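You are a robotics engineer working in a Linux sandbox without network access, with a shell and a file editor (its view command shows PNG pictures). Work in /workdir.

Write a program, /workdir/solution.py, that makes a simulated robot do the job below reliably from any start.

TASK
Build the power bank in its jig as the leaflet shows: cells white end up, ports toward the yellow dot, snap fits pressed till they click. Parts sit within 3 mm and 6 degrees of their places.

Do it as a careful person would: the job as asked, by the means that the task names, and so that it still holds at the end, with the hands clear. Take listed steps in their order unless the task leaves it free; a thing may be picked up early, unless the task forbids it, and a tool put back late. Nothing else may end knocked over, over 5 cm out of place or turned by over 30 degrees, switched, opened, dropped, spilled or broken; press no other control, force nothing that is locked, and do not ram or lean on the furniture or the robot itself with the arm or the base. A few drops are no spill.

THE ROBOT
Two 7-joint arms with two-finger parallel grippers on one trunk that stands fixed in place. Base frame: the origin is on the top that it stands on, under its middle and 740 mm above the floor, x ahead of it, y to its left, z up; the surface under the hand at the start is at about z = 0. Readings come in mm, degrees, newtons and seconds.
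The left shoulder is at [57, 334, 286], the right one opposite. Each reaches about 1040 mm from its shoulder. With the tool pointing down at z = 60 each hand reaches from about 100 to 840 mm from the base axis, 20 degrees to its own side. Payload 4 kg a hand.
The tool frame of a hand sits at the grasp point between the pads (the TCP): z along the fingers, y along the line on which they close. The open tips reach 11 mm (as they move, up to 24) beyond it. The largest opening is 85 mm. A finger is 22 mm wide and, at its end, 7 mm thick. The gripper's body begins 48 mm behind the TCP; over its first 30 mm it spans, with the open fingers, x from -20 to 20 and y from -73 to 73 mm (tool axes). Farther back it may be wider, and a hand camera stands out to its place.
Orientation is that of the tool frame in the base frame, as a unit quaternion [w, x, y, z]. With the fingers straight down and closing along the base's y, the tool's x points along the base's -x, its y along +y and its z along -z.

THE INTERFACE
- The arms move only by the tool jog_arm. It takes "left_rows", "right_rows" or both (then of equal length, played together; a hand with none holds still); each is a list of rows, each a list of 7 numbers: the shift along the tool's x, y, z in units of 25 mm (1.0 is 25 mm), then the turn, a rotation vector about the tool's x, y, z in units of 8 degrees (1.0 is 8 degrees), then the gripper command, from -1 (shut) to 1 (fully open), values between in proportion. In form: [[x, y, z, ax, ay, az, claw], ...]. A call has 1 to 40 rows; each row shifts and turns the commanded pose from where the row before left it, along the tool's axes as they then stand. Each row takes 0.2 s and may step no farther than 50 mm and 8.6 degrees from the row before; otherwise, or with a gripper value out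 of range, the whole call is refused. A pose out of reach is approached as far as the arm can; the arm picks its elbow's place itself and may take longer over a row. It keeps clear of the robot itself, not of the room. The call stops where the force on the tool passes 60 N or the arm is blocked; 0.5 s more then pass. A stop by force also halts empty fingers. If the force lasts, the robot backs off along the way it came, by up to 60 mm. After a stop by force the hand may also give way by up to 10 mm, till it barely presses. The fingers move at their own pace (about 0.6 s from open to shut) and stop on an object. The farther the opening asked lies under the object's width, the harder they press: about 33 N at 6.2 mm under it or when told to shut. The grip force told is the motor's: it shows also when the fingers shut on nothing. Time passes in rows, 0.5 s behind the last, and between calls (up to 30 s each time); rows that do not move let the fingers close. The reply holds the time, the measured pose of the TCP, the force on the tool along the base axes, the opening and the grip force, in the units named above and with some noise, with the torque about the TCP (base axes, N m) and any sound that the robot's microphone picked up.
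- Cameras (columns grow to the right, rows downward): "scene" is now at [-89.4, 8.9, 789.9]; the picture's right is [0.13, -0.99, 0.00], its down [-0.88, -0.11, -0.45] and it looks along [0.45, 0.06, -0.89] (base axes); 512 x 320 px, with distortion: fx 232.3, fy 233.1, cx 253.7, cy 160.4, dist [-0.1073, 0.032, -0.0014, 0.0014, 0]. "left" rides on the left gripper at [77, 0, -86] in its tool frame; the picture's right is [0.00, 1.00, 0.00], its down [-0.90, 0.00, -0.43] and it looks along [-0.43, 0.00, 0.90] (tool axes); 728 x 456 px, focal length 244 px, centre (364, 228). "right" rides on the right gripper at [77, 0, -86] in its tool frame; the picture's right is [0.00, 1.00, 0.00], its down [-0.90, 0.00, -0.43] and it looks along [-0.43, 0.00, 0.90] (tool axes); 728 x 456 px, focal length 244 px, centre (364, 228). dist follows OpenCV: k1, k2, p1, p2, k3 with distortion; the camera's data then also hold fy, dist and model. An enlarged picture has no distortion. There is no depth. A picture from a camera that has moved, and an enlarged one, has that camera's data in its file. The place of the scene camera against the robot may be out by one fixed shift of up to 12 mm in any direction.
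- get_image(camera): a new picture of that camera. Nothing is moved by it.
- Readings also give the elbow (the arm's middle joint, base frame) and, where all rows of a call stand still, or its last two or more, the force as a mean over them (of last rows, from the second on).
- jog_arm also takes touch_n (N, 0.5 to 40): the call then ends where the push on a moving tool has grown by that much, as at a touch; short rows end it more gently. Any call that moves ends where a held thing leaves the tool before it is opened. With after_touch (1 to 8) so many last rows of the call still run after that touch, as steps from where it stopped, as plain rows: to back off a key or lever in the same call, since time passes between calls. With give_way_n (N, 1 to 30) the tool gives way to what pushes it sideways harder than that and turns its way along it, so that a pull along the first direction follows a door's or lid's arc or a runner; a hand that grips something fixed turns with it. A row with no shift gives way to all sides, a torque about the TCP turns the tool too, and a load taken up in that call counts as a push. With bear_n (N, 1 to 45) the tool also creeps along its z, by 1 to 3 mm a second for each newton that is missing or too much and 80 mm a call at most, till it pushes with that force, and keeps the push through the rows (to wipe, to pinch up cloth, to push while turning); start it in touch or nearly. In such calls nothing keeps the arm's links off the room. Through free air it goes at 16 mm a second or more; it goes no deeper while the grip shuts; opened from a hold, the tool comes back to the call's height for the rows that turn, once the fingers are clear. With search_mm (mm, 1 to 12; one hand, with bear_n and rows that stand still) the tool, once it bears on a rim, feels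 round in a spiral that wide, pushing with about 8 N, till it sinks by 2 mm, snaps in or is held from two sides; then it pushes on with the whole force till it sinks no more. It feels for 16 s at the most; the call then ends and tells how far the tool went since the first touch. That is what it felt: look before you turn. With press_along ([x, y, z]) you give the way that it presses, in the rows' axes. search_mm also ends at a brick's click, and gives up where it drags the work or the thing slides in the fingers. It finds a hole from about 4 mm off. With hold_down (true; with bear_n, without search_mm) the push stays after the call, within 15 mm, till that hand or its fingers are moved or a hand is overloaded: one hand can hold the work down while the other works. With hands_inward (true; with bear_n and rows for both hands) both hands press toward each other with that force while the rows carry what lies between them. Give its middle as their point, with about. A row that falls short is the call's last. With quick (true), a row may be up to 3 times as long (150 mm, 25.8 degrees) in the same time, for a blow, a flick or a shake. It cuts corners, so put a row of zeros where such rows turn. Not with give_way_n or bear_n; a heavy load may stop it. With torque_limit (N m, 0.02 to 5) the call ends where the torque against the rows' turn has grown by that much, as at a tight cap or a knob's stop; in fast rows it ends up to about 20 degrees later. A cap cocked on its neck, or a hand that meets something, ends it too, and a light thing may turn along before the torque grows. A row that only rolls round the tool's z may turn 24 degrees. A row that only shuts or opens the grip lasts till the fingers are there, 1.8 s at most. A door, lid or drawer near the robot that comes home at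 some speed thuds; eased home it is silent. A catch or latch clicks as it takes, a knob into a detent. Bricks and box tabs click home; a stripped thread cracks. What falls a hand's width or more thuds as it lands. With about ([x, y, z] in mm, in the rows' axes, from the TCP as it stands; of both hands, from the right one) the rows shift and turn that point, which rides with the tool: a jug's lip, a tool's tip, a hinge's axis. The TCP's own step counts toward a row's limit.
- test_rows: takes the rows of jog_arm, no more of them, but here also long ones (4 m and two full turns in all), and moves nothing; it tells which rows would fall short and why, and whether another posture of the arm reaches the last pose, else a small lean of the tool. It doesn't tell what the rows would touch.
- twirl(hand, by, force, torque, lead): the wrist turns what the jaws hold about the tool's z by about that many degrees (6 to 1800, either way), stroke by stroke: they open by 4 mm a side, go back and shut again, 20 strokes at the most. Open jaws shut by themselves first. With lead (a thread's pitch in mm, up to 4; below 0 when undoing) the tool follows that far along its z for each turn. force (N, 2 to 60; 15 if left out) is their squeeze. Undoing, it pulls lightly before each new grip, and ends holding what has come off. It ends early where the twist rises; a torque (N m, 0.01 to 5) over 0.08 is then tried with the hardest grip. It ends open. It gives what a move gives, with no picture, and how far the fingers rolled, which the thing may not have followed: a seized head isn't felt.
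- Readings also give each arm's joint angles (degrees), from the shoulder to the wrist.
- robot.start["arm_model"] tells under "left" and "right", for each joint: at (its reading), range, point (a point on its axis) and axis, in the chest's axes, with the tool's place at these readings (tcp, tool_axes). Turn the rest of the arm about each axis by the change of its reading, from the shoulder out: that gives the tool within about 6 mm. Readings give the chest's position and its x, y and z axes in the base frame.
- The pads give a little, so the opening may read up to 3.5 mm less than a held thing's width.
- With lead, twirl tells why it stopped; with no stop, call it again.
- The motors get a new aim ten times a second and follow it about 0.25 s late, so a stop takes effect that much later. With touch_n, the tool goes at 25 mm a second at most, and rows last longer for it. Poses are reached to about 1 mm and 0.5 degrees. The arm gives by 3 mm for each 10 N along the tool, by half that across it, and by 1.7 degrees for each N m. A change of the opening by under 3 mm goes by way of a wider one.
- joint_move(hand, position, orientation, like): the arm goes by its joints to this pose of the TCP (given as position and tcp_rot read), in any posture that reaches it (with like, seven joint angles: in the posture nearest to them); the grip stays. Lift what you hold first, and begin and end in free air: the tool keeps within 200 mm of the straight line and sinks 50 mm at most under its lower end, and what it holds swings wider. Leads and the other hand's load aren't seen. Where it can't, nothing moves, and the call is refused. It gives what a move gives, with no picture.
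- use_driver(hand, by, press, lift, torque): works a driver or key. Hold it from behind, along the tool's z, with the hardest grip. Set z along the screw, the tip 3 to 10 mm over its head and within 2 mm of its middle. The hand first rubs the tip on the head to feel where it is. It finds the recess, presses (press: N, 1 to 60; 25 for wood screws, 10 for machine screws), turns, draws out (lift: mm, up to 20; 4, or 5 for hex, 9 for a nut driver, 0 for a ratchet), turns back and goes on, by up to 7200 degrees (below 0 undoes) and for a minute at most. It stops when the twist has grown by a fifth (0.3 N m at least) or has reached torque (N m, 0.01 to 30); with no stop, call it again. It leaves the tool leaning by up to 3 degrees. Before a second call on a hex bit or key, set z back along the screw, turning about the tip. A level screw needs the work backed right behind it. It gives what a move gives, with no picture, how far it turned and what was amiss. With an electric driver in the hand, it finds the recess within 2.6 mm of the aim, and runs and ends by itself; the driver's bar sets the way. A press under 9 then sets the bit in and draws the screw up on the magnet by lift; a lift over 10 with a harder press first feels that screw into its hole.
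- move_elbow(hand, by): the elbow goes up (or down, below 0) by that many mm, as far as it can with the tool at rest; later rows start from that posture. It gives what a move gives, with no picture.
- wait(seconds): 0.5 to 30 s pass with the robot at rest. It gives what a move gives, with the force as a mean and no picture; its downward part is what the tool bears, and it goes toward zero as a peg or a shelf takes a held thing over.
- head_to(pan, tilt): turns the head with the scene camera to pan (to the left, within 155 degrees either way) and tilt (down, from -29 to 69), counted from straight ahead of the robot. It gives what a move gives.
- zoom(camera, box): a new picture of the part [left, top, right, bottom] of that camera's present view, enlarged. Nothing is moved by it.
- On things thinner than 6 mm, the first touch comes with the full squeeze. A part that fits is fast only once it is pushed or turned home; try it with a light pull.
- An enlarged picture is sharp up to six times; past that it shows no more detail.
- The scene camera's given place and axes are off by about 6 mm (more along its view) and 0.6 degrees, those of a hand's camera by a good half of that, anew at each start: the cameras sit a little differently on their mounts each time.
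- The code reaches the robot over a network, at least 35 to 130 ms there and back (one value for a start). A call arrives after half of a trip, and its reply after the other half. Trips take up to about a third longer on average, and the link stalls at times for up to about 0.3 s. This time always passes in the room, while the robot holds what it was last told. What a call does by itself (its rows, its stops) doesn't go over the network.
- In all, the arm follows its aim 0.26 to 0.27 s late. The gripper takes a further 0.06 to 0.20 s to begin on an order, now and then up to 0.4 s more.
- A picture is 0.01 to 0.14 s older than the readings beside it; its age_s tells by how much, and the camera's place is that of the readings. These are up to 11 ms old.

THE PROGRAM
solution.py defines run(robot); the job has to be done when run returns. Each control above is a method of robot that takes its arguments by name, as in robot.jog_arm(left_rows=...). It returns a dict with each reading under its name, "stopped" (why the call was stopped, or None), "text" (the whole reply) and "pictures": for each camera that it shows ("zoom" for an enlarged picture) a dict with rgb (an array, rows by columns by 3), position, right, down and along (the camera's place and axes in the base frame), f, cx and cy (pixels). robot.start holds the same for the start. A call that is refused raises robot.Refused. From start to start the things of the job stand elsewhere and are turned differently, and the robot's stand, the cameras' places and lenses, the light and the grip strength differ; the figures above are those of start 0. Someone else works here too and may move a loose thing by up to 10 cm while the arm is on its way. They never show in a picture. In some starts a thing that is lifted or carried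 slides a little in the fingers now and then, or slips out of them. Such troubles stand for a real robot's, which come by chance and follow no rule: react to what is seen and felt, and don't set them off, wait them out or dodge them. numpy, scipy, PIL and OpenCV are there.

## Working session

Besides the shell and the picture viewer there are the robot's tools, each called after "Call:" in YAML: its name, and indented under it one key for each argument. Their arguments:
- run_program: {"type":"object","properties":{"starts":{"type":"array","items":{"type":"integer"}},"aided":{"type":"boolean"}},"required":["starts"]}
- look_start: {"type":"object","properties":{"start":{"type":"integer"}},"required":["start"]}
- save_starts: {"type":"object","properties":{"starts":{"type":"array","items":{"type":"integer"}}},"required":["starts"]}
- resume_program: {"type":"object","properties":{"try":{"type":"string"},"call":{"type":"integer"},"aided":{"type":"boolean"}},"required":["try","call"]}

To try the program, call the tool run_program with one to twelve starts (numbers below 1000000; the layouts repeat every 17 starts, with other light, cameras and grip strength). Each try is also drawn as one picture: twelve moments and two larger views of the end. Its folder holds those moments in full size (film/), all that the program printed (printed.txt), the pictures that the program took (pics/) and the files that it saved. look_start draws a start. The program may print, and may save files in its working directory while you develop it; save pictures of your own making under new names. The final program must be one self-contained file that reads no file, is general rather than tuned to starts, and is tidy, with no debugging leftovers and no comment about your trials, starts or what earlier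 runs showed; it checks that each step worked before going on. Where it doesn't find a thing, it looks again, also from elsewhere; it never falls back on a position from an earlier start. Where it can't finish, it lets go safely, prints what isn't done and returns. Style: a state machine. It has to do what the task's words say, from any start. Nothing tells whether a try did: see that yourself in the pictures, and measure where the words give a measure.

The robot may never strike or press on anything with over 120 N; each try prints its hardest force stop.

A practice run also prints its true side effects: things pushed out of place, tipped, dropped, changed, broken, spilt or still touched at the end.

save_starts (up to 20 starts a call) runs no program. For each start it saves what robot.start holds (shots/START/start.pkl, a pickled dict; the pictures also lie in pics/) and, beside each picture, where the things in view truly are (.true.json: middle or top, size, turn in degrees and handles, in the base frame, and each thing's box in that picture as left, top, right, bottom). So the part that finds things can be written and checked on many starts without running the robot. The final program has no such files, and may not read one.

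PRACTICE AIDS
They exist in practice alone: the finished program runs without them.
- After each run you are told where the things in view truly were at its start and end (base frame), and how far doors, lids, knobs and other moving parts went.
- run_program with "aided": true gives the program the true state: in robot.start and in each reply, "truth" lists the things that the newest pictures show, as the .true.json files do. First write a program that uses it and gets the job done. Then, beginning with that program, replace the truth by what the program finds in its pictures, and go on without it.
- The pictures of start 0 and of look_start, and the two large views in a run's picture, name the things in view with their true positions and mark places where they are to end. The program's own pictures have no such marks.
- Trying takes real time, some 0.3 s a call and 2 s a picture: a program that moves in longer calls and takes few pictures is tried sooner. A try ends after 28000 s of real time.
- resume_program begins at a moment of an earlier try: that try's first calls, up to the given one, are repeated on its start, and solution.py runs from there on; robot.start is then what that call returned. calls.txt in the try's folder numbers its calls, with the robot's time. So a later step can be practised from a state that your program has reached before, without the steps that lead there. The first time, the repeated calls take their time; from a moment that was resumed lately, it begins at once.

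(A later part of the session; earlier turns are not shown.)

```bash
cd /workdir; cat src/i_build.py
```

```text
# ------------------------------------------------------------------ the job

class State(Enum):
    """Each state is run by the Builder's method of that name, which returns the next state."""
    SURVEY = "survey"
    CHOOSE = "choose"
    SEARCH = "search"
    EXAMINE = "examine"
    TAKE = "take"
    CARRY = "carry"
    DETOUR = "detour"
    HAND_OVER = "hand_over"
    INSERT = "insert"
    PRESS = "press"
    INSPECT = "inspect"
    ADVANCE = "advance"
    WITHDRAW = "withdraw"
    DONE = "done"


class Builder:
    STATES_PER_STEP = 100

    def __init__(self, robot):
        self.start, self.sounds = robot.start, []
        readings = dict(robot.start)
        self.arms = [Arm(robot, side, readings, self.sounds) for side in ("left", "right")]
        self.steps = [kind for kind in LEAFLET_STEPS for _ in kind.places]
        self.bench = self.planner = None
        self.arm = None            # the arm that works
        self.grasp = None
        self.measured = None       # the thing that the arm has just examined
        self.held = None           # the pose in the tool's frame of what the arm holds
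        self.seat = None           # the pose in its place that it is carried to
        self.lookouts = []         # the places from which a missing part is yet to be looked for
        self.visited = []          # the poses gone to in this step to examine things
        self.budget = self.STATES_PER_STEP
        self.jams = 0              # how often the step's part would not go in
        self.setbacks = 0          # how often a move has failed with what is held
        self.doubts = []

    @property
    def kind(self):
        return self.steps[0]

    def run(self):
        state = State.SURVEY
        while state is not State.DONE:
            self.budget -= 1
            if self.budget < 0 and state is not State.ADVANCE:
                state = State.WITHDRAW
            try:
                state = getattr(self, state.value)()
            except Trouble as trouble:
                print(f"{state.name}: {trouble}")
                state = self.recover(state)
        for doubt in self.doubts:
            print(doubt)
        left = ", ".join(kind.name for kind in self.steps)
        print(f"Not built in: {left}." if left else "The power bank is built.")

    # Getting about

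    def route(self, arm, goal, then=()):
        """A way for an arm that leaves room for what it holds to slide."""
        load = None
        if arm is self.arm and self.held is not None:
            kind = self.grasp.thing.kind
            load = apply(self.held, kind.corners)
            load = np.r_[load, load + (0, 0, min(bite(kind, self.held), LONGEST_SLIDE))]
        return self.planner.route(arm, goal, load, then)

    def travel(self, arm, goal):
        way = self.route(arm, goal)
        if way is None:
            raise Trouble(f"the {arm.side} arm has no clear way")
        arm.go(way)

    def work_with(self, arm):
        """Sends the other arm to its station, or else up."""
        for other in self.arms:
            station = self.planner.station(other)
            if other is not arm and gap(other.aim, station)[0] > 20:
                self.arm, way = other, self.route(other, station)
                if way:
                    other.go(way)
                elif other.aim[2, 3] < 230:
                    other.lift(240 - other.aim[2, 3])
        self.arm = arm

    def still_holds(self):
        return self.arm.width > max(self.grasp.width - 4.5, 2.5)

    def check_hold(self):
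        if not self.still_holds():
            raise Trouble(f"the {self.grasp.thing.kind.name} left the fingers")

    def has_clicked(self):
        """Whether the step's part has been heard to snap in, and nothing to come apart."""
        return self.sounds.count("snap") > self.sounds.count("pop")

    # Finding the jig and the parts

    def survey(self):
        jig = self.locate_jig()
        x, y = jig.pose[:2, 3]
        overviews, jig_views = [], {}

        def overlook(arm, aside):
            arm.fly(tool_down(440, y + aside * arm.sign, 364, 90 * arm.sign))
            overviews.append((arm, arm.look(box=np.add([154, 0, 574, 263], [54 * arm.sign, 0] * 2))))
            return arm.aim

        waiting = {arm: overlook(arm, 437) for arm in self.arms}
        for arm, view in overviews:
            arm.mat_hue = view.ground_hue()
        for arm in self.arms:
            overlook(arm, 137)
            jig_views[arm] = []
            for ahead, aside, height, yaw in ((30, 70, 240, 90), (0, 0, 140, 180), (0, -50, 140, 90), (0, 0, 140, 0)):
                arm.fly(tool_down(x + ahead, y + aside * arm.sign, height, yaw * arm.sign))
                jig_views[arm].append(arm.look(jig.corners, 14))
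            arm.fly(waiting[arm])
        jig.pose, errors, used, residue = calibrate(jig_views, jig.pose)
        if used < 3 or residue > 0.8:
            raise Trouble("the views of the jig do not agree")
        for arm, view in overviews:
            arm.mount_error = errors[arm]
            view.remount(arm.mount_error)
        self.bench = Bench(jig, [view for _, view in overviews])
        self.planner = Planner(self.bench, self.arms)
        return State.CHOOSE

    def locate_jig(self):
        unmoved = [arm for arm in self.arms if np.array_equal(arm.reading("position"), self.start[f"{arm.side}_position"])]
        found = [jig for arm in unmoved for jig in [find_jig(arm.view_of(self.start["pictures"][arm.side]))] if jig]
        for yaw, arm in product((90, 180, 20), self.arms):
            if not found:
                arm.fly(tool_down(420, 110 * arm.sign, 370, yaw * arm.sign))
                found = [jig for jig in [find_jig(arm.look(box=[64, 0, 664, 376]))] if jig]
                arm.fly(tool_down(440, 270 * arm.sign, 370, 90 * arm.sign))
        if not found:
            raise Trouble("the jig is not in sight")
        return max(found, key=attrgetter("score"))

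    def choose(self):
        """Picks the next thing to take, and goes to look at it unless it has just been examined from there."""
        if not self.steps:
            return State.WITHDRAW
        measured, self.measured = self.measured, None
        for grasp in (grasp for things in self.next_things() for grasp in islice(self.grasps_of(things, measured), 25)):
            if grasp.thing is measured and grasp.arm is self.arm and max(gap(self.arm.aim, grasp.hover)) < 25:
                self.grasp = grasp
                return State.TAKE
            lookout = self.planner.lookout(grasp)
            if lookout is not None:
                self.work_with(grasp.arm)
                self.arm.opening = grasp.opening
                way = self.route(self.arm, lookout, (grasp.hover, grasp.tool, shift(z=90) @ grasp.tool))
                if way:
                    self.grasp = grasp
                    self.visited.append(grasp.hover)
                    self.arm.go(way)
                    return State.EXAMINE
        return State.SEARCH

    def next_things(self):
        """Yields groups of things of which one is to be taken: first what is in the way, then the step's parts."""
        bench = self.bench
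        urgent = bench.in_the_way(self.kind)
        if len(bench.built) < 2:
            urgent += self.planner.hemmed_in()
        for things in [[thing] for thing in urgent] + [bench.parts(self.kind)]:
            yield from ([other] for thing in things for other in bench.lying_on(thing))
            yield things
            yield from ([other] for thing in things for other in self.planner.crowding(thing))

    def grasps_of(self, things, measured):
        """The grasps of these things; one at hand is favoured, one that has come to nothing before is not."""
        def favour(grasp):
            gaps = [gap(T, grasp.hover) for T in [grasp.arm.aim] + self.visited]
            at_hand, *tried = [distance < 15 and angle < 10 for distance, angle in gaps]
            return 25 * (grasp.arm is self.arm) + 110 * (at_hand and grasp.thing is measured) - 70 * sum(tried)

        own = all(thing.kind is self.kind for thing in things)
        for grasp in self.planner.grasps(things, favour):
            grasp.detours = max(grasp.detours, not own)
            yield grasp

    def search(self):
        """Looks for missing parts from one more place."""
        if not self.lookouts:
            self.bench.rejected.clear()
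            self.plan_search()
        point, height, yaw = self.lookouts.pop(0)
        options = []
        for arm, turned, back in product(self.arms, range(0, 360, 30), (-70, -10, 50, 120, 200)):
            tool = tool_down(*point[:2], height, turned) @ shift(back)
            if arm.reaches(tool) and tool[0, 3] > 150:
                cost = arm.strain(tool) + 0.3 * abs(back + 70) + 0.2 * abs(wrap(turned - yaw * arm.sign))
                options.append((cost - 20 * (arm is self.arm), arm, tool))
        for _, arm, tool in sorted(options, key=itemgetter(0))[:12]:
            self.work_with(arm)
            way = self.route(arm, tool)
            if way:
                arm.go(way)
                self.bench.update(arm.look([(*point[:2], 0)], 0.55 * height))
                break
        return State.CHOOSE

    def plan_search(self, *first):
        """Lists points to look at, each with the height and the heading to look from: these, the jig, all the bench."""
        plate = self.bench.plate
        beside_jig = [apply(plate, (0, y, 0)) for y in (45, -45)]
        all_over = [np.array([x, plate[1, 3] + y]) for y in (-130, 130, -390, 390) for x in (190, 460)]
        self.lookouts = ([(point, 200, 90) for point in (*first, *beside_jig)] + [(point, 310, 180) for point in first]
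                         + [(point, 290, yaw) for yaw in (20, 180) for point in all_over])

    # Taking a part

    def examine(self):
        """Measures the chosen thing from two places."""
        arm, bench, sought = self.arm, self.bench, self.grasp.thing
        views = [arm.look(sought.corners, 55)]
        bench.update(views[0])
        faint = sought if sought.kind.glossy and (bare_share(sought, views[0]) or 0) < 0.6 else None
        thing = next((thing for thing in bench.parts(sought.kind) if thing is sought or thing.overlaps(sought)), faint)
        if thing is not None:
            arm.settle(self.grasp.hover, 2.5)
            views.append(arm.look(thing.corners, 25))
            bench.forget(thing)
            thing = measure(thing, views, bench.others(), thing.kind in bench.fallen)
        if thing is None or thing.score < 0.45:
            print(f"The {sought.kind.name} is not where it was seen.")
            bench.reject(sought)
            arm.rise(90, 45)
            bench.update(arm.look([sought.middle], 150))
            return State.CHOOSE
        if thing.kind is self.kind and bench.is_seated(thing) and self.jams < 2:
            return State.INSPECT
        self.take_note(thing, views)
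        self.measured = thing
        return State.CHOOSE

    def take_note(self, thing, views):
        """Puts a measured thing among the loose ones, and measures its close neighbours too."""
        bench = self.bench
        thing.score = max(thing.score, 0.8)
        bench.loose = [other for other in bench.loose if other.kind is not thing.kind or not other.overlaps(thing)]
        bench.loose.append(thing)
        for other in bench.loose:
            if not other.examined and other.distance_to(thing) < 22:
                closer = measure(other, views, bench.others(other))
                other.pose = closer.pose if closer.score > 0.55 else other.pose

    def take(self):
        arm, grasp = self.arm, self.grasp
        thing = grasp.thing
        arm.opening = grasp.opening
        arm.follow([grasp.hover], 25)
        arm.settle(grasp.hover @ shift(z=33))
        if arm.feel(grasp.tool, 5, 3) and gap(arm.now, grasp.tool)[0] > 2:
            raise Trouble(f"the fingers met something at the {thing.kind.name}")
        held = grasp.held
        held[[0, 2], 3] = (inv(arm.now) @ thing.pose)[[0, 2], 3]
        arm.set_fingers(0)
        if grasp.rough:
            grasp.width = np.clip(arm.width, 7, grasp.width)
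        if not self.still_holds() or arm.width > grasp.width + 2:
            arm.set_fingers(grasp.opening)
            self.bench.reject(thing)
            self.plan_search(thing.middle)
            raise Trouble(f"the fingers did not shut on the {thing.kind.name}")
        self.held, self.seat, self.lookouts, self.setbacks = held, None, [], 0
        self.bench.loose.remove(thing)
        if not arm.lift(14):
            self.let_go()
            self.bench.loose.append(thing)
            raise Trouble(f"the {thing.kind.name} does not come free")
        return State.CARRY

    def carry(self):
        """Takes the held part over its place, and looks how it sits in the fingers."""
        arm, grasp = self.arm, self.grasp
        kind = grasp.thing.kind
        self.check_hold()
        self.seat = None if grasp.detours else self.planner.seat_for(arm, kind, self.held, grasp.width)
        if self.seat is None:
            return State.HAND_OVER if kind.long and quarter_turns(grasp.stance) else State.DETOUR
        over = shift(z=kind.entry + np.clip(bite(kind, self.held), 12, LONGEST_SLIDE) + 3)
        if kind is CELL:
            over = shift(-42, 0, TRAVEL_HEIGHT + 14 - self.seat[2, 3])      # where the other cells do not hide it
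        tool = over @ self.seat @ inv(self.held)
        way = self.route(arm, tool, (self.seat @ inv(self.held),))
        if way is None or self.setbacks > 3:
            return State.DETOUR
        arm.go(way)
        if not self.look_in_hand():
            return State.DETOUR
        fits = self.planner.seat_for(arm, kind, self.held, grasp.width) is not None
        return State.INSERT if fits else State.DETOUR

    def look_in_hand(self):
        """Measures how the held part sits in the fingers.  Tells whether it looks as it should."""
        arm, kind = self.arm, self.grasp.thing.kind
        view = arm.look(apply(arm.aim @ self.held, kind.corners), 14)
        self.check_hold()
        guesses = [self.held, *squared(kind, self.held)] if kind.long else [self.held]
        fit = max((measure_held(kind, held, view) for held in guesses), key=attrgetter("support"))
        if fit.support > 0.6:
            self.held = fit.pose
        return fit.support > 0.6 or self.jams > 3

    def detour(self):
        """Puts the held part down on the free mat, to take it anew."""
        arm, grasp = self.arm, self.grasp
        kind, self.seat = grasp.thing.kind, None
        grasp.detours, self.jams = max(grasp.detours, 1), self.jams + (not grasp.detours)
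        depth = bite(kind, self.held)
        for place in islice(self.planner.resting_places(grasp, self.held), self.setbacks, self.setbacks + 12):
            tool = place @ inv(self.held)
            way = self.route(arm, shift(z=min(depth, LONGEST_SLIDE) + 6) @ tool, (tool,))
            if way:
                break
        else:
            raise Trouble(f"there is no free spot for the {kind.name}")
        arm.go(way)
        arm.feel(shift(z=-5) @ tool, 2, 1.5)
        self.check_hold()
        self.let_go()
        self.bench.loose.append(Thing(kind, place, 0.8, examined=True))
        arm.follow([arm.aim @ shift(z=-20 - depth)], 10)
        return State.CHOOSE

    def hand_over(self):
        """Lets the other hand take a long part that has rolled over, so that it can be put down the right way up."""
        giver, kind = self.arm, self.grasp.thing.kind
        taker = next(arm for arm in self.arms if arm is not giver)
        width = kind.size[1]
        taker.opening = width + 20
        self.travel(taker, self.planner.station(taker))
        for meeting, taken in self.planner.meetings(giver, taker, kind, self.held)[self.setbacks:][:8]:
            way = self.route(giver, meeting @ inv(self.held))
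            if way:
                giver.go(way)
                self.look_in_hand()
                tool = giver.now @ self.held @ inv(taken)
                way = self.route(taker, tool @ shift(z=-STANDOFF), (tool,))
                if way:
                    break
        else:
            return State.DETOUR
        taker.go(way)
        taker.settle(tool @ shift(z=-30))
        met = taker.feel(tool, 5)
        taker.set_fingers(taker.opening if met else 0)
        if abs(taker.width - width) > 3.5:
            taker.set_fingers(width + 20)
            taker.follow([taker.aim @ shift(z=-STANDOFF)], 20)
            raise Trouble(f"the {taker.side} hand did not get hold of the {kind.name}")
        self.let_go()
        self.arm, self.held = taker, taken
        self.grasp = replace(self.grasp, arm=taker, width=width, stance=UPRIGHT)
        giver.follow([giver.aim @ shift(z=-STANDOFF)], 20)
        self.travel(giver, self.planner.station(giver))
        return State.CARRY

    def let_go(self):
        self.arm.set_fingers(self.grasp.width + 9)
        self.held = None

    # Building it in

    def insert(self):
        """Lowers the part into its place; where it catches on a rim, the hand gives way and then feels round."""
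        arm, kind = self.arm, self.kind
        tool = self.seat @ inv(self.held)
        entry = shift(z=kind.entry + 3) @ tool
        slid = max(self.held[2, 3] - self.grasp.held[2, 3], 0)

        def stops_short(by):
            return arm.now[2, 3] - tool[2, 3] > by and self.still_holds() and not self.has_clicked()

        arm.settle(shift(z=max(arm.aim[2, 3] - entry[2, 3], 0)) @ entry)
        if not arm.feel(entry, 4, 5):
            arm.settle(entry)
            if not arm.feel(shift(z=-4 - slid) @ tool, 3, 1.3):
                self.jams += 1
                raise Trouble(f"the {kind.name} does not meet its seat")
            if stops_short(1.8):
                arm.bear(7, 1.4 + (arm.now[2, 3] - tool[2, 3]) / 14)
            if stops_short(2.4) and self.jams:
                arm.bear(8, search_mm=3)
        self.check_hold()
        if stops_short(2.4):
            self.jams += 1
            self.grasp.detours = int(self.jams % 3 == 0)
            raise Trouble(f"the {kind.name} stops {arm.now[2, 3] - tool[2, 3]:.1f} mm short of its seat")
        self.let_go()
        tips = apply(arm.aim, box_corners(hand_boxes(arm.opening)))[:, 2].min()
        arm.rise(self.seat[2, 3] + kind.size[2] + (7 if kind.press else 40) - tips, 20)
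        return State.ADVANCE if kind.snaps and self.has_clicked() else State.PRESS if kind.press else State.INSPECT

    def press(self):
        """Presses the part home with the finger tips, harder and at other spots till it clicks, and feels its height."""
        arm, kind = self.arm, self.kind
        spots, height, opening, least = kind.press
        seat = self.bench.seat(kind)
        yaw = min((0, 180), key=lambda yaw: gap(arm.aim, seat @ tool_down(0, 0, 0, yaw))[1])
        arm.set_fingers(opening)
        for force, x in [(least, spots[0]), *product((least + 8, least + 16), spots)]:
            home = seat @ tool_down(x, 0, height + finger_reach(opening), yaw)
            arm.settle(shift(z=6) @ home, 1.3)
            if not arm.feel(shift(z=-3) @ home, 2, 1.5):
                arm.rise(12)
                return State.INSPECT
            proud = arm.bear(force, lift=7) - home[2, 3]
            if self.has_clicked() and proud < 2.5 or not kind.snaps and proud < 1.2:
                return State.ADVANCE
        if proud < 1.2 and (self.jams > 2 or kind not in self.bench.fallen):
            self.doubts.append(f"The {kind.name} sits in its place, but no click was heard.")
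            return State.ADVANCE
        return State.INSPECT

    def inspect(self):
        """Looks whether the step's part sits in its place.  If it lies otherwise, it is taken up again."""
        arm, bench, kind = self.arm, self.bench, self.kind
        seated = Thing(kind, bench.seat(kind))
        if kind is CELL and shows_seated(seated, arm.look(seated.corners, 10), bench.built):
            return State.ADVANCE
        arm.opening = kind.grip[2] + 14
        hover = min((seated.pose @ tool_down(0, 0, kind.size[2] + 70, yaw) for yaw in (0, 180)), key=arm.strain)
        views = []
        for tool in (hover @ shift(0, 45, -50), hover):
            self.travel(arm, tool)
            views.append(arm.look(seated.corners, 30))
        thing = measure(seated, views, bench.others(), kind in bench.fallen)
        self.jams += 1
        if thing.score < 0.45:
            bench.fallen.add(kind)
            self.plan_search(seated.middle)
            return State.SEARCH
        if bench.is_seated(thing) and (self.jams < 3 or self.has_clicked()):
            self.travel(arm, hover @ shift(z=35))
            return State.PRESS if kind.press else State.ADVANCE
        self.take_note(thing, views)
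        return State.CHOOSE

    def advance(self):
        self.bench.build_in(self.steps.pop(0))
        self.sounds.clear()
        self.budget, self.jams, self.lookouts, self.visited = self.STATES_PER_STEP, 0, [], []
        return State.CHOOSE

    # When things go wrong, and at the end

    def recover(self, state):
        """Backs the working arm off and tells where to take the job up again."""
        if state is State.WITHDRAW:
            return State.DONE
        if state is State.SURVEY:
            self.budget -= self.STATES_PER_STEP // 3
            return State.SURVEY
        arm, held = self.arm, self.held
        lost = held is not None and not self.still_holds()
        try:
            height = self.kind.entry + 10 if state is State.INSERT else 20
            stuck = not lost and (state is State.INSERT or arm.now[2, 3] < 200) and not arm.lift(height)
            if lost or stuck and held is not None:
                self.let_go()
                arm.rise(height + 20)
        except Trouble as trouble:
            print(trouble)
        if self.held is not None:
            self.setbacks += state is not State.INSERT
            return State.CARRY
        if held is None:
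            return State.INSPECT if state in (State.INSERT, State.PRESS, State.INSPECT) else State.CHOOSE
        self.bench.fallen.add(self.grasp.thing.kind)
        place = apply(arm.now @ held, self.grasp.thing.kind.middle)
        self.plan_search(place)
        over_seat = self.seat is not None and np.linalg.norm(place[:2] - self.seat[:2, 3]) < 12
        return State.INSPECT if over_seat else State.SEARCH

    def withdraw(self):
        """Puts down what is still held and takes the hands clear of the work."""
        if self.held is not None and self.still_holds():
            self.detour()
        if self.bench is not None:
            self.work_with(None)
        return State.DONE


def run(robot):
    Builder(robot).run()
```

```bash
cd /workdir; cat src/g_arm.py
```

```text
# ------------------------------------------------------------------ the arms

class Trouble(Exception):
    """A step did not go as planned."""


@dataclass
class Way:
    """Straight up to the first of the poses, along them by the joints, and straight down to the goal."""
    poses: list
    goal: np.ndarray
    then: tuple                # poses that must be in reach from the goal


def corner_angle(a, b, opposite):
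    """The angle between the sides a and b of a triangle."""
    return np.degrees(np.arccos(np.clip((a * a + b * b - opposite * opposite) / (2 * a * b), -1, 1)))


class Arm:
    """One arm.  aim is the pose it has been told to hold, now the pose it reads.

    Its elbow is kept straight over the line from shoulder to wrist, and so clear of the walls.
    Its wrist is kept bent, always the same way, so that a small move of the tool is a small one of the joints.
    """
    INNER_REACH, OUTER_REACH = 262.0, 722.0
    UPPER_ARM, FOREARM, WRIST_LENGTH, JOINT_OFFSET = 421.0, 314.0, 309.0, 11.8
    WRIST_RANGES = (-150, 14, -167), (150, 112, 167)

    def __init__(self, robot, side, readings, sounds):
        self.robot, self.side, self.readings, self.sounds = robot, side, readings, sounds
        self.sign = 1 if side == "left" else -1
        self.senses = np.array([-self.sign, 1, self.sign, 1, self.sign, 1, self.sign])
        self.shoulder = np.array(readings["chest position"]) + (60, 330 * self.sign, 0)
        self.aim = self.now
        self.opening = min(85.0, self.width)
        self.mount_error = np.zeros(6)
        self.mat_hue = None

    def reading(self, name):
        return np.array(self.readings[f"{self.side}_{name}"], float)

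    @property
    def now(self):
        w, x, y, z = self.reading("tcp_rot")
        return pose(self.reading("position"), Rotation.from_quat([x, y, z, w]).as_matrix())

    @property
    def width(self):
        return float(self.reading("gripper_width"))

    @property
    def joints(self):
        return self.reading("joint angles")

    def call(self, control, **arguments):
        try:
            reply = getattr(self.robot, control)(**arguments)
        except self.robot.Refused as refusal:
            raise Trouble(f"{control} was refused: {refusal}") from None
        if "left_position" in reply:
            self.readings.update(reply)
        self.sounds += re.findall("snap|pop", str(reply.get("heard")))
        return reply

    # Where the arm can go

    def tool_at(self, posture):
        """The pose of the tool at these joint angles."""
        a, b, c, d, e, f, g = posture * self.senses
        aside = self.sign * self.JOINT_OFFSET
        return (pose(self.shoulder) @ turn("z", a) @ turn("y", b) @ shift(0, aside, self.UPPER_ARM)
                @ turn("z", c) @ turn("y", d) @ shift(0, -aside, self.FOREARM)
                @ turn("z", e) @ turn("y", f) @ shift(z=self.WRIST_LENGTH) @ turn("z", g + 180))

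    def wrist(self, T):
        """Where the wrist is from the shoulder."""
        return T[:3, 3] - self.WRIST_LENGTH * T[:3, 2] - self.shoulder

    def folding(self, wrist):
        """How far the upper arm leans and the elbow bends to put the wrist at a place."""
        reach = np.linalg.norm(wrist)
        lean = np.degrees(np.arccos(wrist[2] / reach)) - corner_angle(self.UPPER_ARM, reach, self.FOREARM)
        return np.array([lean, 180 - corner_angle(self.UPPER_ARM, self.FOREARM, reach)])

    def posture(self, T):
        """The joint angles at a pose; None if it is out of reach."""
        wrist = self.wrist(T)
        if not self.INNER_REACH <= np.linalg.norm(wrist) <= self.OUTER_REACH:
            return None
        swing, (lean, bend) = heading(wrist), self.folding(wrist)
        if lean < -20 or lean + bend > 184:      # the elbow would stand out behind the shoulder or past the wrist
            return None
        hand = turn("y", -lean - bend) @ turn("z", -swing) @ T
        roll, pitch = heading(hand[:3, 2]), np.degrees(np.arccos(np.clip(hand[2, 2], -1, 1)))
        spin = heading((turn("y", -pitch) @ turn("z", -roll) @ hand)[:3, 0])
        angles = wrap(self.senses * (swing, lean, 0, bend, roll, pitch, spin + 180))
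        return angles if np.array_equal(np.clip(angles[4:], *self.WRIST_RANGES), angles[4:]) else None

    def reaches(self, *poses):
        """Whether the arm can go through these poses without unwinding a joint."""
        last = self.posture(poses[0])
        for T in poses[1:]:
            angles = None if last is None else self.posture(T)
            last = None if angles is None or max(abs(angles - last)) > 70 else angles
        return last is not None

    def strain(self, T):
        """How awkward a pose is."""
        angles = self.posture(T)
        if angles is None:
            return np.inf
        across = max(-self.sign * T[1, 3] - 60, 0)
        return 0.1 * (abs(np.linalg.norm(self.wrist(T)) - 490) + abs(angles[4]) + abs(angles[6] - 20)) + 0.25 * across

    def course(self, first, last, pull):
        """The poses on a move by the joints from one posture to another, drawn in toward the shoulder midway."""
        count = int(max(gap(self.tool_at(first), self.tool_at(last))[0] / 25, max(abs(last - first)) / 7)) + 3
        poses = []
        for angles, share in zip(np.linspace(first, last, count), abs(np.sin(np.linspace(0, np.pi, count))) ** 0.7):
            wrist = self.wrist(self.tool_at(angles))
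            radius = np.linalg.norm(wrist[:2])
            kept = max(1 - pull * share / radius, min((self.INNER_REACH + 25) / radius, 1))
            lean, bend = self.folding(wrist * (kept, kept, 1)) - self.folding(wrist)
            poses.append(self.tool_at(angles + (0, lean, 0, bend, 0, -(lean + bend) * np.cos(np.radians(angles[4])), 0)))
        return poses

    def legs(self, poses, first):
        """The few of these poses between which moves by the joints keep to them all, from a posture on; or None."""
        last = self.posture(poses[-1])
        if first is None or last is None:
            return None
        wanted = poses if len(poses) > 2 else [poses[0], blend(*poses, 0.5), poses[1]]
        between = np.linspace(first, last, len(wanted))
        strays = []
        for T, actual in zip(wanted[1:-1], map(self.tool_at, between[1:-1])):
            x, y, z = actual[:3, 3] - T[:3, 3]
            strays.append(max(np.hypot(x, y), -1.5 * z, z / 4, 2 * gap(T, actual)[1]))
        if max(strays) < (6 if len(poses) > 2 else 12):
            return poses[-1:]
        if len(poses) == 2:
            return None
        k = 1 + np.argmax(strays)
        before, after = self.legs(poses[:k + 1], first), self.legs(poses[k:], self.posture(poses[k]))
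        return before and after and before + after

    def rows(self, poses, stride=45.0, swing=8.3):
        rows, last = [], self.aim
        for goal in poses:
            distance, angle = gap(last, goal)
            count = int(max(distance / stride, angle / swing)) + 1
            for T in [blend(last, goal, (k + 1) / count) for k in range(count)]:
                step = inv(last) @ T
                rows.append([*(step[:3, 3] / 25).tolist(), *(rotvec(step) / 8).tolist(), self.claw])
                last = T
        return rows

    def can_follow(self, poses):
        """Asks the robot whether it reaches all of these poses in turn."""
        rows = self.rows(poses, stride=400, swing=60)
        return "every row is in reach" in self.call("test_rows", **{f"{self.side}_rows": rows})["text"]

    # Moving

    @property
    def claw(self):
        return float(np.clip(self.opening / 42.5 - 1, -1, 1))

    def jog(self, rows, **options):
        return self.call("jog_arm", **{f"{self.side}_rows": rows}, **options)

    def follow(self, poses, stride=45.0):
        """Goes through poses in free air."""
        rows = self.rows(poses, stride)
        for k in range(0, len(rows), 40):
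            stopped = self.jog(rows[k:k + 40])["stopped"]
            if stopped:
                self.lose_aim()
                raise Trouble(stopped)
        self.aim = poses[-1]
        distance, angle = gap(self.aim, self.now)
        if distance > 10 or angle > 3.5:
            self.lose_aim()
            raise Trouble(f"the {self.side} arm fell short by {distance:.0f} mm and {angle:.0f} degrees")

    def lose_aim(self):
        self.aim = self.now

    def settle(self, T, tolerance=0.9):
        """Goes straight to a pose close by.  If the tool ends off it, it is told the pose outright."""
        if max(gap(self.aim, T)) > 0.05:
            self.follow([T], 25)
        distance, angle = gap(T, self.now)
        if distance > tolerance or angle > 0.6 * tolerance:
            self.aim_at(T)

    def aim_at(self, T, posture=None):
        """Goes by the joints to a pose told outright, where rows tell only steps from the pose told before."""
        x, y, z, w = Rotation.from_matrix(T[:3, :3]).as_quat()
        like = self.joints if posture is None else posture
        stopped = self.call("joint_move", hand=self.side, position=T[:3, 3].tolist(), orientation=[w, x, y, z],
                            like=like.tolist())["stopped"]
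        if stopped:
            self.lose_aim()
            raise Trouble(stopped)
        self.aim = T

    def go(self, way):
        if gap(self.aim, way.poses[0])[0] > 1 or abs(self.width - self.opening) > 2:
            self.follow(way.poses[:1])
        for T in self.legs(way.poses, self.joints) or way.poses[not self.reaches(way.poses[0]):]:
            self.aim_at(T, self.posture(T))
        if way.then and not self.can_follow([way.goal, *way.then]):
            raise Trouble(f"the {self.side} arm cannot go on from here")
        self.settle(way.goal, 2.5)
        self.raise_elbow()

    def fly(self, goal):
        """A move high over everything, for as long as the bench is not known."""
        if self.reaches(goal):
            self.raise_elbow()
            self.aim_at(goal, self.posture(goal))

    def raise_elbow(self):
        """Brings the elbow back over the line from shoulder to wrist if it has swung out."""
        out = self.wrist(self.now)
        if abs(np.cross(out, self.reading("elbow") - self.shoulder)[2]) > 90 * np.linalg.norm(out[:2]):
            self.call("move_elbow", hand=self.side, by=300)

    def rise(self, height, stride=12.0):
        self.follow([shift(z=height) @ self.aim], stride)

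    def lift(self, height):
        """Rises unless something holds the hand back.  Tells whether it came free."""
        return not self.feel(shift(z=height) @ self.aim, 8, 5)

    def feel(self, goal, force, stride=4.0):
        """Goes straight toward goal till the push has grown by force.  Tells whether it has."""
        start = self.aim
        stopped = self.jog(self.rows([goal], max(stride, gap(start, goal)[0] / 38)), touch_n=force)["stopped"]
        if not stopped:
            self.aim = goal
        elif "as much as was asked" in stopped:
            way = goal[:3, 3] - start[:3, 3]
            self.aim = blend(start, goal, (self.now[:3, 3] - start[:3, 3]) @ way / (way @ way))
        else:
            self.lose_aim()
            raise Trouble(stopped)
        return bool(stopped)

    def bear(self, force, seconds=1.4, lift=0.0, **options):
        """Pushes along the tool, giving way sideways unless told otherwise, and eases off.  Tells the height reached."""
        self.jog([[0] * 6 + [self.claw]] * min(int(seconds / 0.2), 40), bear_n=force, **options or {"give_way_n": 1})
        reached = self.now
        self.aim_at(shift(z=lift) @ reached)
        return reached[2, 3]

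    def set_fingers(self, opening):
        self.opening = opening
        self.jog([[0] * 6 + [self.claw]] * 2)

    def rest(self, seconds=0.5):
        self.call("wait", seconds=seconds)

    # Looking

    def look(self, points=None, margin=10.0, box=None):
        """An enlarged picture that holds these points with a margin, or else that box."""
        self.rest()
        if box is None:
            local = apply(inv(self.now @ CAMERA_MOUNT @ twist(self.mount_error)), points)
            depth = np.maximum(local[:, 2:], 30)
            pixels = local[:, :2] / depth * CAMERA_F + np.divide(CAMERA_SIZE, 2)
            pad = margin / depth * CAMERA_F
            low, high = (pixels - pad).min(0), (pixels + pad).max(0)
            half = np.clip(max((high - low) / CAMERA_SIZE), 1 / 6, 1) * np.divide(CAMERA_SIZE, 2)
            middle = np.clip((low + high) / 2, half, CAMERA_SIZE - half)
            box = [*(middle - half), *(middle + half)]
        picture = self.call("zoom", camera=self.side, box=[float(v) for v in box])["pictures"]["zoom"]
        return self.view_of(picture)

    def view_of(self, picture):
        return View(picture, self.reading("position"), self.width, self.mount_error, self.mat_hue)
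```

```bash
cd /workdir; cat src/h_plan.py
```

```text
# ------------------------------------------------------------------ planning grasps and ways

TRAVEL_HEIGHT = 104.0      # an empty hand travels above the tallest loose part
LONGEST_SLIDE = 22.0       # room is left for a load to slide so far in the fingers
STANDOFF = 120.0           # how far a hand stays back before and after a hand-over
TURNING_LEAN = 50.0        # the lean at which a fallen part is taken, to be stood up by a quarter turn


@dataclass(eq=False)
class Grasp:
    thing: Thing
    tool: np.ndarray           # where the tool is when the fingers shut
    width: float
    stance: np.ndarray         # how the thing is to lie if it is put down again
    cost: float
    plain: bool = False        # whether it holds the thing as it must be held to be built in
    rough: bool = False        # whether the thing may turn or shift as the fingers shut
    arm: Arm = None
    opening: float = 0.0
    detours: int = 0           # how often the thing must be put down before it can be built in

    @property
    def held(self):
        return inv(self.tool) @ self.thing.pose

    @property
    def hover(self):
        """The pose from which the thing is examined and the fingers go in."""
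        tips = apply(self.tool, [0, 0, finger_reach(self.width)])
        return self.tool @ shift(z=-40 - max(self.thing.top - tips[2], 5))


def leaning_tool(base, lean, width):
    """The tool leaning over base's x axis, the lowest corner of its tips (upright: their middle) at the origin."""
    return base @ turn("y", 180 + lean) @ shift(11 * np.sign(lean), 0, -finger_reach(width))


def quarter_turns(T):
    """By how many quarter turns a pose is off upright."""
    return round(np.degrees(np.arccos(np.clip(T[2, 2], -1, 1))) / 90)


def lie_of(thing):
    """A frame in a thing's middle with x along the thing and y level."""
    along = thing.kind.lengthwise(thing.pose)
    return flat(*thing.middle, heading(along)) @ turn("y", -np.degrees(np.arcsin(along[2])))


def grasp_frames(thing):
    """Yields frames for the finger tips, with y the line of closing, and whether that line is askew to the thing."""
    kind = thing.kind
    base = thing.pose @ shift(kind.grip[0], 0, kind.grip[1])
    if not thing.upright:
        heights = apply(inv(lie_of(thing)), thing.corners)[:, 2]
        base = lie_of(thing) @ shift(z=max(heights.min() + (1.2 if thing.level > 1 else 0.7), heights.max() - 34))
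    boxy = bool(kind.symmetry or quarter_turns(thing.pose) == 1)
    for yaw in (0, 180) if kind.long else np.arange(0, 360, 30 if boxy else 22.5):
        yield base @ turn("z", yaw), boxy and yaw % 90 > 0


def turning_grasp(thing, frame, width):
    """The grasp by which a thing can be put down with the frame's x axis pointing up."""
    corners = apply(inv(frame), thing.corners)
    touched = corners[abs(corners[:, 1]) > width / 2 - 0.3]
    sin, cos = np.sin(np.radians(TURNING_LEAN)), np.cos(np.radians(TURNING_LEAN))
    shallow, deep = ((touched[:, 0] + (touched[:, 2] * cos - depth) / sin).max() for depth in (4.5, 24))
    clear_of_mat = corners[:, 0].min() + 22 * cos + 0.7
    tool = leaning_tool(frame @ shift(max(min(shallow, clear_of_mat), deep)), TURNING_LEAN, width)
    return Grasp(thing, tool, width, pose(axes=(turn("y", -90) @ inv(frame) @ thing.pose)[:3, :3]), 0.0)


def possible_grasps(thing):
    """All ways to hold a thing, whichever arm does it and whatever stands around it."""
    kind = thing.kind
    stance = pose(axes=(inv(lie_of(thing)) @ thing.pose)[:3, :3]) if quarter_turns(thing.pose) else UPRIGHT
    rolled = kind.long and stance is not UPRIGHT      # it is held by one end, to leave the other to the other hand
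    offsets = ((-30, 30, -48, 48) if rolled else (0, -11, 11) if kind is BOARD
               else (0, -30, 30, -48, 48) if kind.long else (0, -7, 7))
    for frame, askew in grasp_frames(thing):
        width = kind.grip[2] if kind.long and thing.upright else np.ptp(apply(inv(frame), thing.corners)[:, 1])
        if width > 40 or askew and not kind.small:
            continue
        plain = thing.upright and not askew and abs(width - kind.grip[2]) < 1
        low = frame @ shift(z=1.5 - kind.grip[1]) if thing.upright and kind.small else frame
        flank = thing.top - frame[2, 3] - 4.5 * (kind in (BOTTOM_CAP, RED_HOLDER))      # their pegs give no hold
        for offset, higher in product(offsets, (0, min(flank - 4.5, 14)) if flank > 6.5 else (0,)):
            effort = 30 * abs(offset) / max(offsets) + 110 * higher / flank + 60 * askew
            yield Grasp(thing, leaning_tool(frame @ shift(offset, 0, higher), 0, width), width, stance, effort,
                        plain, askew or rolled)
            for lean in (15, -15, 30, -30, 45):
                corner = offset + 4 * np.sign(lean)
                depth = thing.top - low[2, 3] - higher - corner * np.tan(np.radians(lean))
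                if corner * lean > 0 and (kind.long or depth > 3.4) or kind.long and not rolled:
                    yield Grasp(thing, leaning_tool(low @ shift(corner, 0, higher), lean, width), width, stance,
                                effort + 20 + abs(lean), plain, askew or rolled)
        if not thing.upright and not kind.long and not askew:
            grasp = turning_grasp(thing, frame, width)
            if quarter_turns(grasp.stance) < quarter_turns(thing.pose):
                yield grasp


def room_for(tool, boxes, obstacles):
    """How far boxes that ride with the tool stay from the obstacles."""
    return distance_to_boxes(apply(inv(tool), obstacles), boxes)


def off_the_mat(tool, opening):
    """Whether the hand behind the fingers stays well over the mat."""
    return apply(tool, box_corners(hand_boxes(opening)[10:]))[:, 2].min() > 10


def nearby(points, place, reach):
    return points[np.linalg.norm(points[:, :2] - place[:2], axis=1) < reach]


class Planner:
    def __init__(self, bench, arms):
        self.bench, self.arms = bench, arms

    def station(self, arm):
        """Where an arm waits while the other works: as far out to its side as the walls let it."""
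        for angle in np.radians(np.arange(50, -30, -5)):
            place = arm.shoulder[:2] + 400 * np.array([np.cos(angle), arm.sign * np.sin(angle)])
            if self.bench.has_floor(place) and not len(nearby(self.bench.walls, place, 130)):
                break
        return tool_down(*place, 340, 90 * arm.sign)

    def hidden_share(self, thing, tool):
        """The share of a thing that the camera does not see from a pose of the tool."""
        return thing.hidden_share(apply(tool, CAMERA_MOUNT[:3, 3]), self.bench.others(thing))

    def seat_for(self, arm, kind, held, width):
        """The pose in its place that this arm best gives a held part, or None."""
        built = np.concatenate([thing.surface for thing in [self.bench.jig] + self.bench.built])
        found = []
        for seat in self.bench.seats(kind, held):
            tool = seat @ inv(held)
            if (arm.reaches(tool, shift(z=kind.entry + 20) @ tool)
                    and room_for(shift(z=2.5) @ tool, hand_boxes(width), built) > 1.5):
                found.append((arm.strain(tool), seat))
        return min(found, key=itemgetter(0), default=(0, None))[1]

    # Grasps

    def grasps(self, things, favour=lambda grasp: 0.0, others=None):
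        """Yields the grasps of these things that are in reach and clear of the others, the best first."""
        queue, order = [], count()
        for thing in things:
            for grasp, arm in product(possible_grasps(thing), self.arms):
                if arm.reaches(grasp.tool, shift(z=TRAVEL_HEIGHT) @ grasp.tool):
                    grasp = replace(grasp, arm=arm, detours=0 if grasp.plain else 1 + quarter_turns(grasp.stance))
                    grasp.cost += arm.strain(grasp.tool) + 60 * (1 - thing.score) + 200 * grasp.detours - favour(grasp)
                    heappush(queue, (grasp.cost, next(order), grasp))
        obstacles = {thing: nearby(self.bench.obstacles(thing, others), thing.middle, 420) for thing in things}
        while queue:
            _, _, grasp = heappop(queue)
            if grasp.opening:
                yield grasp
            elif self._check(grasp, obstacles[grasp.thing]):
                heappush(queue, (grasp.cost, next(order), grasp))

    def _check(self, grasp, obstacles):
        """Whether a grasp is clear.  Sets its opening, and adds to its cost if it is tight, blind or a detour.

        A thing that seems to leave no room for the fingers is still worth a closer look.
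        """
        thing, arm, rooms = grasp.thing, grasp.arm, []
        for opening in (grasp.width + 12, grasp.width + 6):
            boxes = np.r_[hand_boxes(opening), [(-11, 11, -opening / 2, opening / 2, -48, finger_reach(opening))]]
            room = room_for(grasp.tool, boxes, obstacles)
            rooms.append((min(room, 7) - 2.5 * (opening < grasp.width + 10), room, opening))
        merit, room, grasp.opening = max(rooms)
        hand = hand_boxes(grasp.opening)
        if (room < 1 and thing.examined or room_for(grasp.hover, hand, obstacles) < 6
                or not off_the_mat(grasp.tool, grasp.opening) or room_for(grasp.tool, hand, thing.surface) < 2):
            return False
        grasp.cost += 12 * (7 - merit) + 1000 * (room < 1) + 150 * self.hidden_share(thing, grasp.hover)
        if grasp.plain:
            seat = self.seat_for(arm, thing.kind, grasp.held, grasp.width)
            grasp.detours = int(seat is None)
            grasp.cost += 200 if seat is None else 0.5 * arm.strain(seat @ inv(grasp.held))
        return True

    def lookout(self, grasp):
        """A clear pose beside a grasp's hover from which to see its thing first, or None."""
        hand, obstacles = hand_boxes(grasp.opening), self.bench.obstacles()
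        tools = [grasp.hover @ shift(x, y, z) for z in (-50, -10) for x, y in ((0, 45), (0, -45), (35, 0), (-35, 0))]
        tools.append(grasp.hover @ shift(z=-50))
        tools.sort(key=lambda tool: round(3 * self.hidden_share(grasp.thing, tool)))
        return next((tool for tool in tools if grasp.arm.reaches(tool, grasp.hover, grasp.tool)
                     and all(room_for(blend(tool, grasp.hover, t), hand, obstacles) > 6 for t in (0, 0.5))), None)

    def hemmed_in(self):
        """The parts near the jig that could not be taken straight to their places once the stack is tall."""
        bench = self.bench
        for thing in bench.likely_parts():
            if thing.kind in LATE_PARTS and thing.distance_to(bench.finished) < 80:
                now, later = (next(self.grasps([thing], others=bench.others() + extra), None)
                              for extra in ([], [bench.finished]))
                if now and now.cost < 1000 and (later is None or later.cost > max(now.cost + 5, 200)):
                    yield thing

    def crowding(self, thing):
        """The loose parts that stand in the way of what would else be the best grasp of a thing."""
        fixed = [other for other in self.bench.others() if other in self.bench.built or other.kind not in LEAFLET_STEPS]
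        grasp = next(self.grasps([thing], others=fixed), None)
        return self.bench.loose_parts(grasp.tool, hand_boxes(grasp.opening), thing) if grasp else []

    # Putting down and handing over

    def resting_places(self, grasp, held):
        """Yields poses on the free mat for a held thing, first the handiest from which it takes fewer detours."""
        arm, kind = grasp.arm, grasp.thing.kind
        obstacles, rest = self.bench.obstacles(), resting(kind, grasp.stance)
        radius = np.linalg.norm(apply(rest, kind.corners)[:, :2], axis=1).max()
        spots = np.array([spot for spot in np.mgrid[190:640:25, -700:700:25].reshape(2, -1).T if self.bench.holds(spot)])
        free = np.minimum(cKDTree(obstacles[obstacles[:, 2] < 130, :2]).query(spots)[0],
                          cKDTree(self.bench.finished.surface[:, :2]).query(spots)[0] - 65) - radius
        options = []
        for spot, room in zip(spots[free > 18], free[free > 18]):
            away = np.linalg.norm(spot - grasp.thing.middle[:2])
            for yaw in range(0, 360, 30) if away > 40 else ():
                T = flat(*spot, 0, yaw) @ rest
                tool = T @ inv(held)
                if arm.reaches(tool, shift(z=TRAVEL_HEIGHT + 20) @ tool):
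                    options.append((arm.strain(tool) + arm.strain(tool_down(*spot, 0, 90 * arm.sign))
                                    + 0.1 * away - 0.6 * min(room, 50), T, tool))
        clear = (T for _, T, tool in sorted(options, key=itemgetter(0))
                 if room_for(tool, hand_boxes(grasp.width + 12), obstacles) > 12)
        no_gain = []
        for T in islice(clear, 60):
            best = next(self.grasps([Thing(kind, T, examined=True)]), None)
            if best and best.detours < max(grasp.detours, 1):
                yield T
            else:
                no_gain.append(T)
        yield from no_gain

    def meetings(self, giver, taker, kind, held):
        """Poses in the air at which the other hand can take a rolled-over part the right way up, with its grasps."""
        free_end = -30 * np.sign(inv(held)[0, 3])
        options = []
        for yaw, x, spin in product((0, 180), (330, 400, 470), range(0, 360, 30)):
            taken = inv(leaning_tool(flat(free_end, 0, -1.5, yaw), 0, kind.size[1]))
            across = (held[2, :3] - taken[2, :3]) * (0, 1, 1)
            facing = pose(axes=Rotation.align_vectors([0, -giver.sign, 0], across)[0].as_matrix())
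            T = shift(x, 0, 290) @ turn("y", spin) @ facing @ shift(*-kind.middle)
            tools = (giver, T @ inv(held)), (taker, T @ inv(taken))
            if all(arm.reaches(tool @ shift(z=-STANDOFF), tool) and tool[2, 2] < 0.1 and abs(tool[2, 1]) < 0.8
                   for arm, tool in tools):
                options.append((sum(arm.strain(tool) for arm, tool in tools), T, taken))
        return [option[1:] for option in sorted(options, key=itemgetter(0))]

    # Ways

    def route(self, arm, goal, load=None, then=()):
        """The lowest way to goal that keeps the hand and its load clear, or None.

        A load is carried low, so that it has not far to fall.
        """
        boxes = hand_boxes(max(arm.opening, arm.width))
        other = next(other for other in self.arms if other is not arm)
        obstacles = np.r_[self.bench.obstacles(),
                          apply(other.aim, box_points(hand_boxes(other.width)[10:] + (-20, 20) * 3))]
        if not arm.reaches(goal, *then) or room_for(goal, boxes, obstacles) < 3:
            return None
        points = box_points(boxes if load is None else np.r_[boxes, bounding_box(load)])
        skylines = [self.bench.skyline(obstacles, margin) for margin in (16, 4)]
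        for level in (-np.inf, 130, 200, 270):
            start, end = (shift(z=max(level - T[2, 3], 0)) @ T for T in (arm.aim, goal))
            ends = [arm.joints if level < arm.aim[2, 3] else arm.posture(start), arm.posture(end)]
            ways = []
            for pull in (0, 70, 150, -70) if ends[0] is not None and ends[1] is not None else ():
                poses = [start, *arm.course(*ends, pull)[1:-1], end]
                heights, tight = self._profile(poses, points, skylines, load is not None and level < 0)
                if heights.max() < max(start[2, 3], end[2, 3], 300) + 50:
                    ways.append((heights.max() + 0.4 * abs(pull) + 20 * tight,
                                 [shift(z=z - T[2, 3]) @ T for T, z in zip(poses, heights)]))
            for _, poses in sorted(ways, key=itemgetter(0)):
                first = arm.joints if poses[0][2, 3] < arm.aim[2, 3] + 20 else arm.posture(poses[0])
                if arm.reaches(*poses[1:], goal) and arm.legs(poses, first):
                    return Way(poses, goal, then)
        return None

    def _profile(self, poses, points, skylines, low):
        """How high the tool must be at each pose for points on it to pass, and at how many they pass close by a wall."""
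        world = np.array([apply(T, points) for T in poses])
        floor = [[self.bench.headroom(T[:3, 3]) if low else TRAVEL_HEIGHT] for T in poses]
        wide, narrow = ((np.maximum(skyline(world), floor) - world[..., 2]).max(1) for skyline in skylines)
        tight = wide > narrow + 130
        lifts = np.where(tight, narrow, wide)
        lifts[0] *= lifts[0] < 250      # close by a wall, the hand may still leave
        kept = [0, -1] if low else slice(None)
        lifts[kept] = np.maximum(lifts[kept], 0)
        heights = [T[2, 3] for T in poses] + lifts
        return ndimage.maximum_filter1d(heights, 5 if low else 3, mode="nearest"), tight.sum()
```

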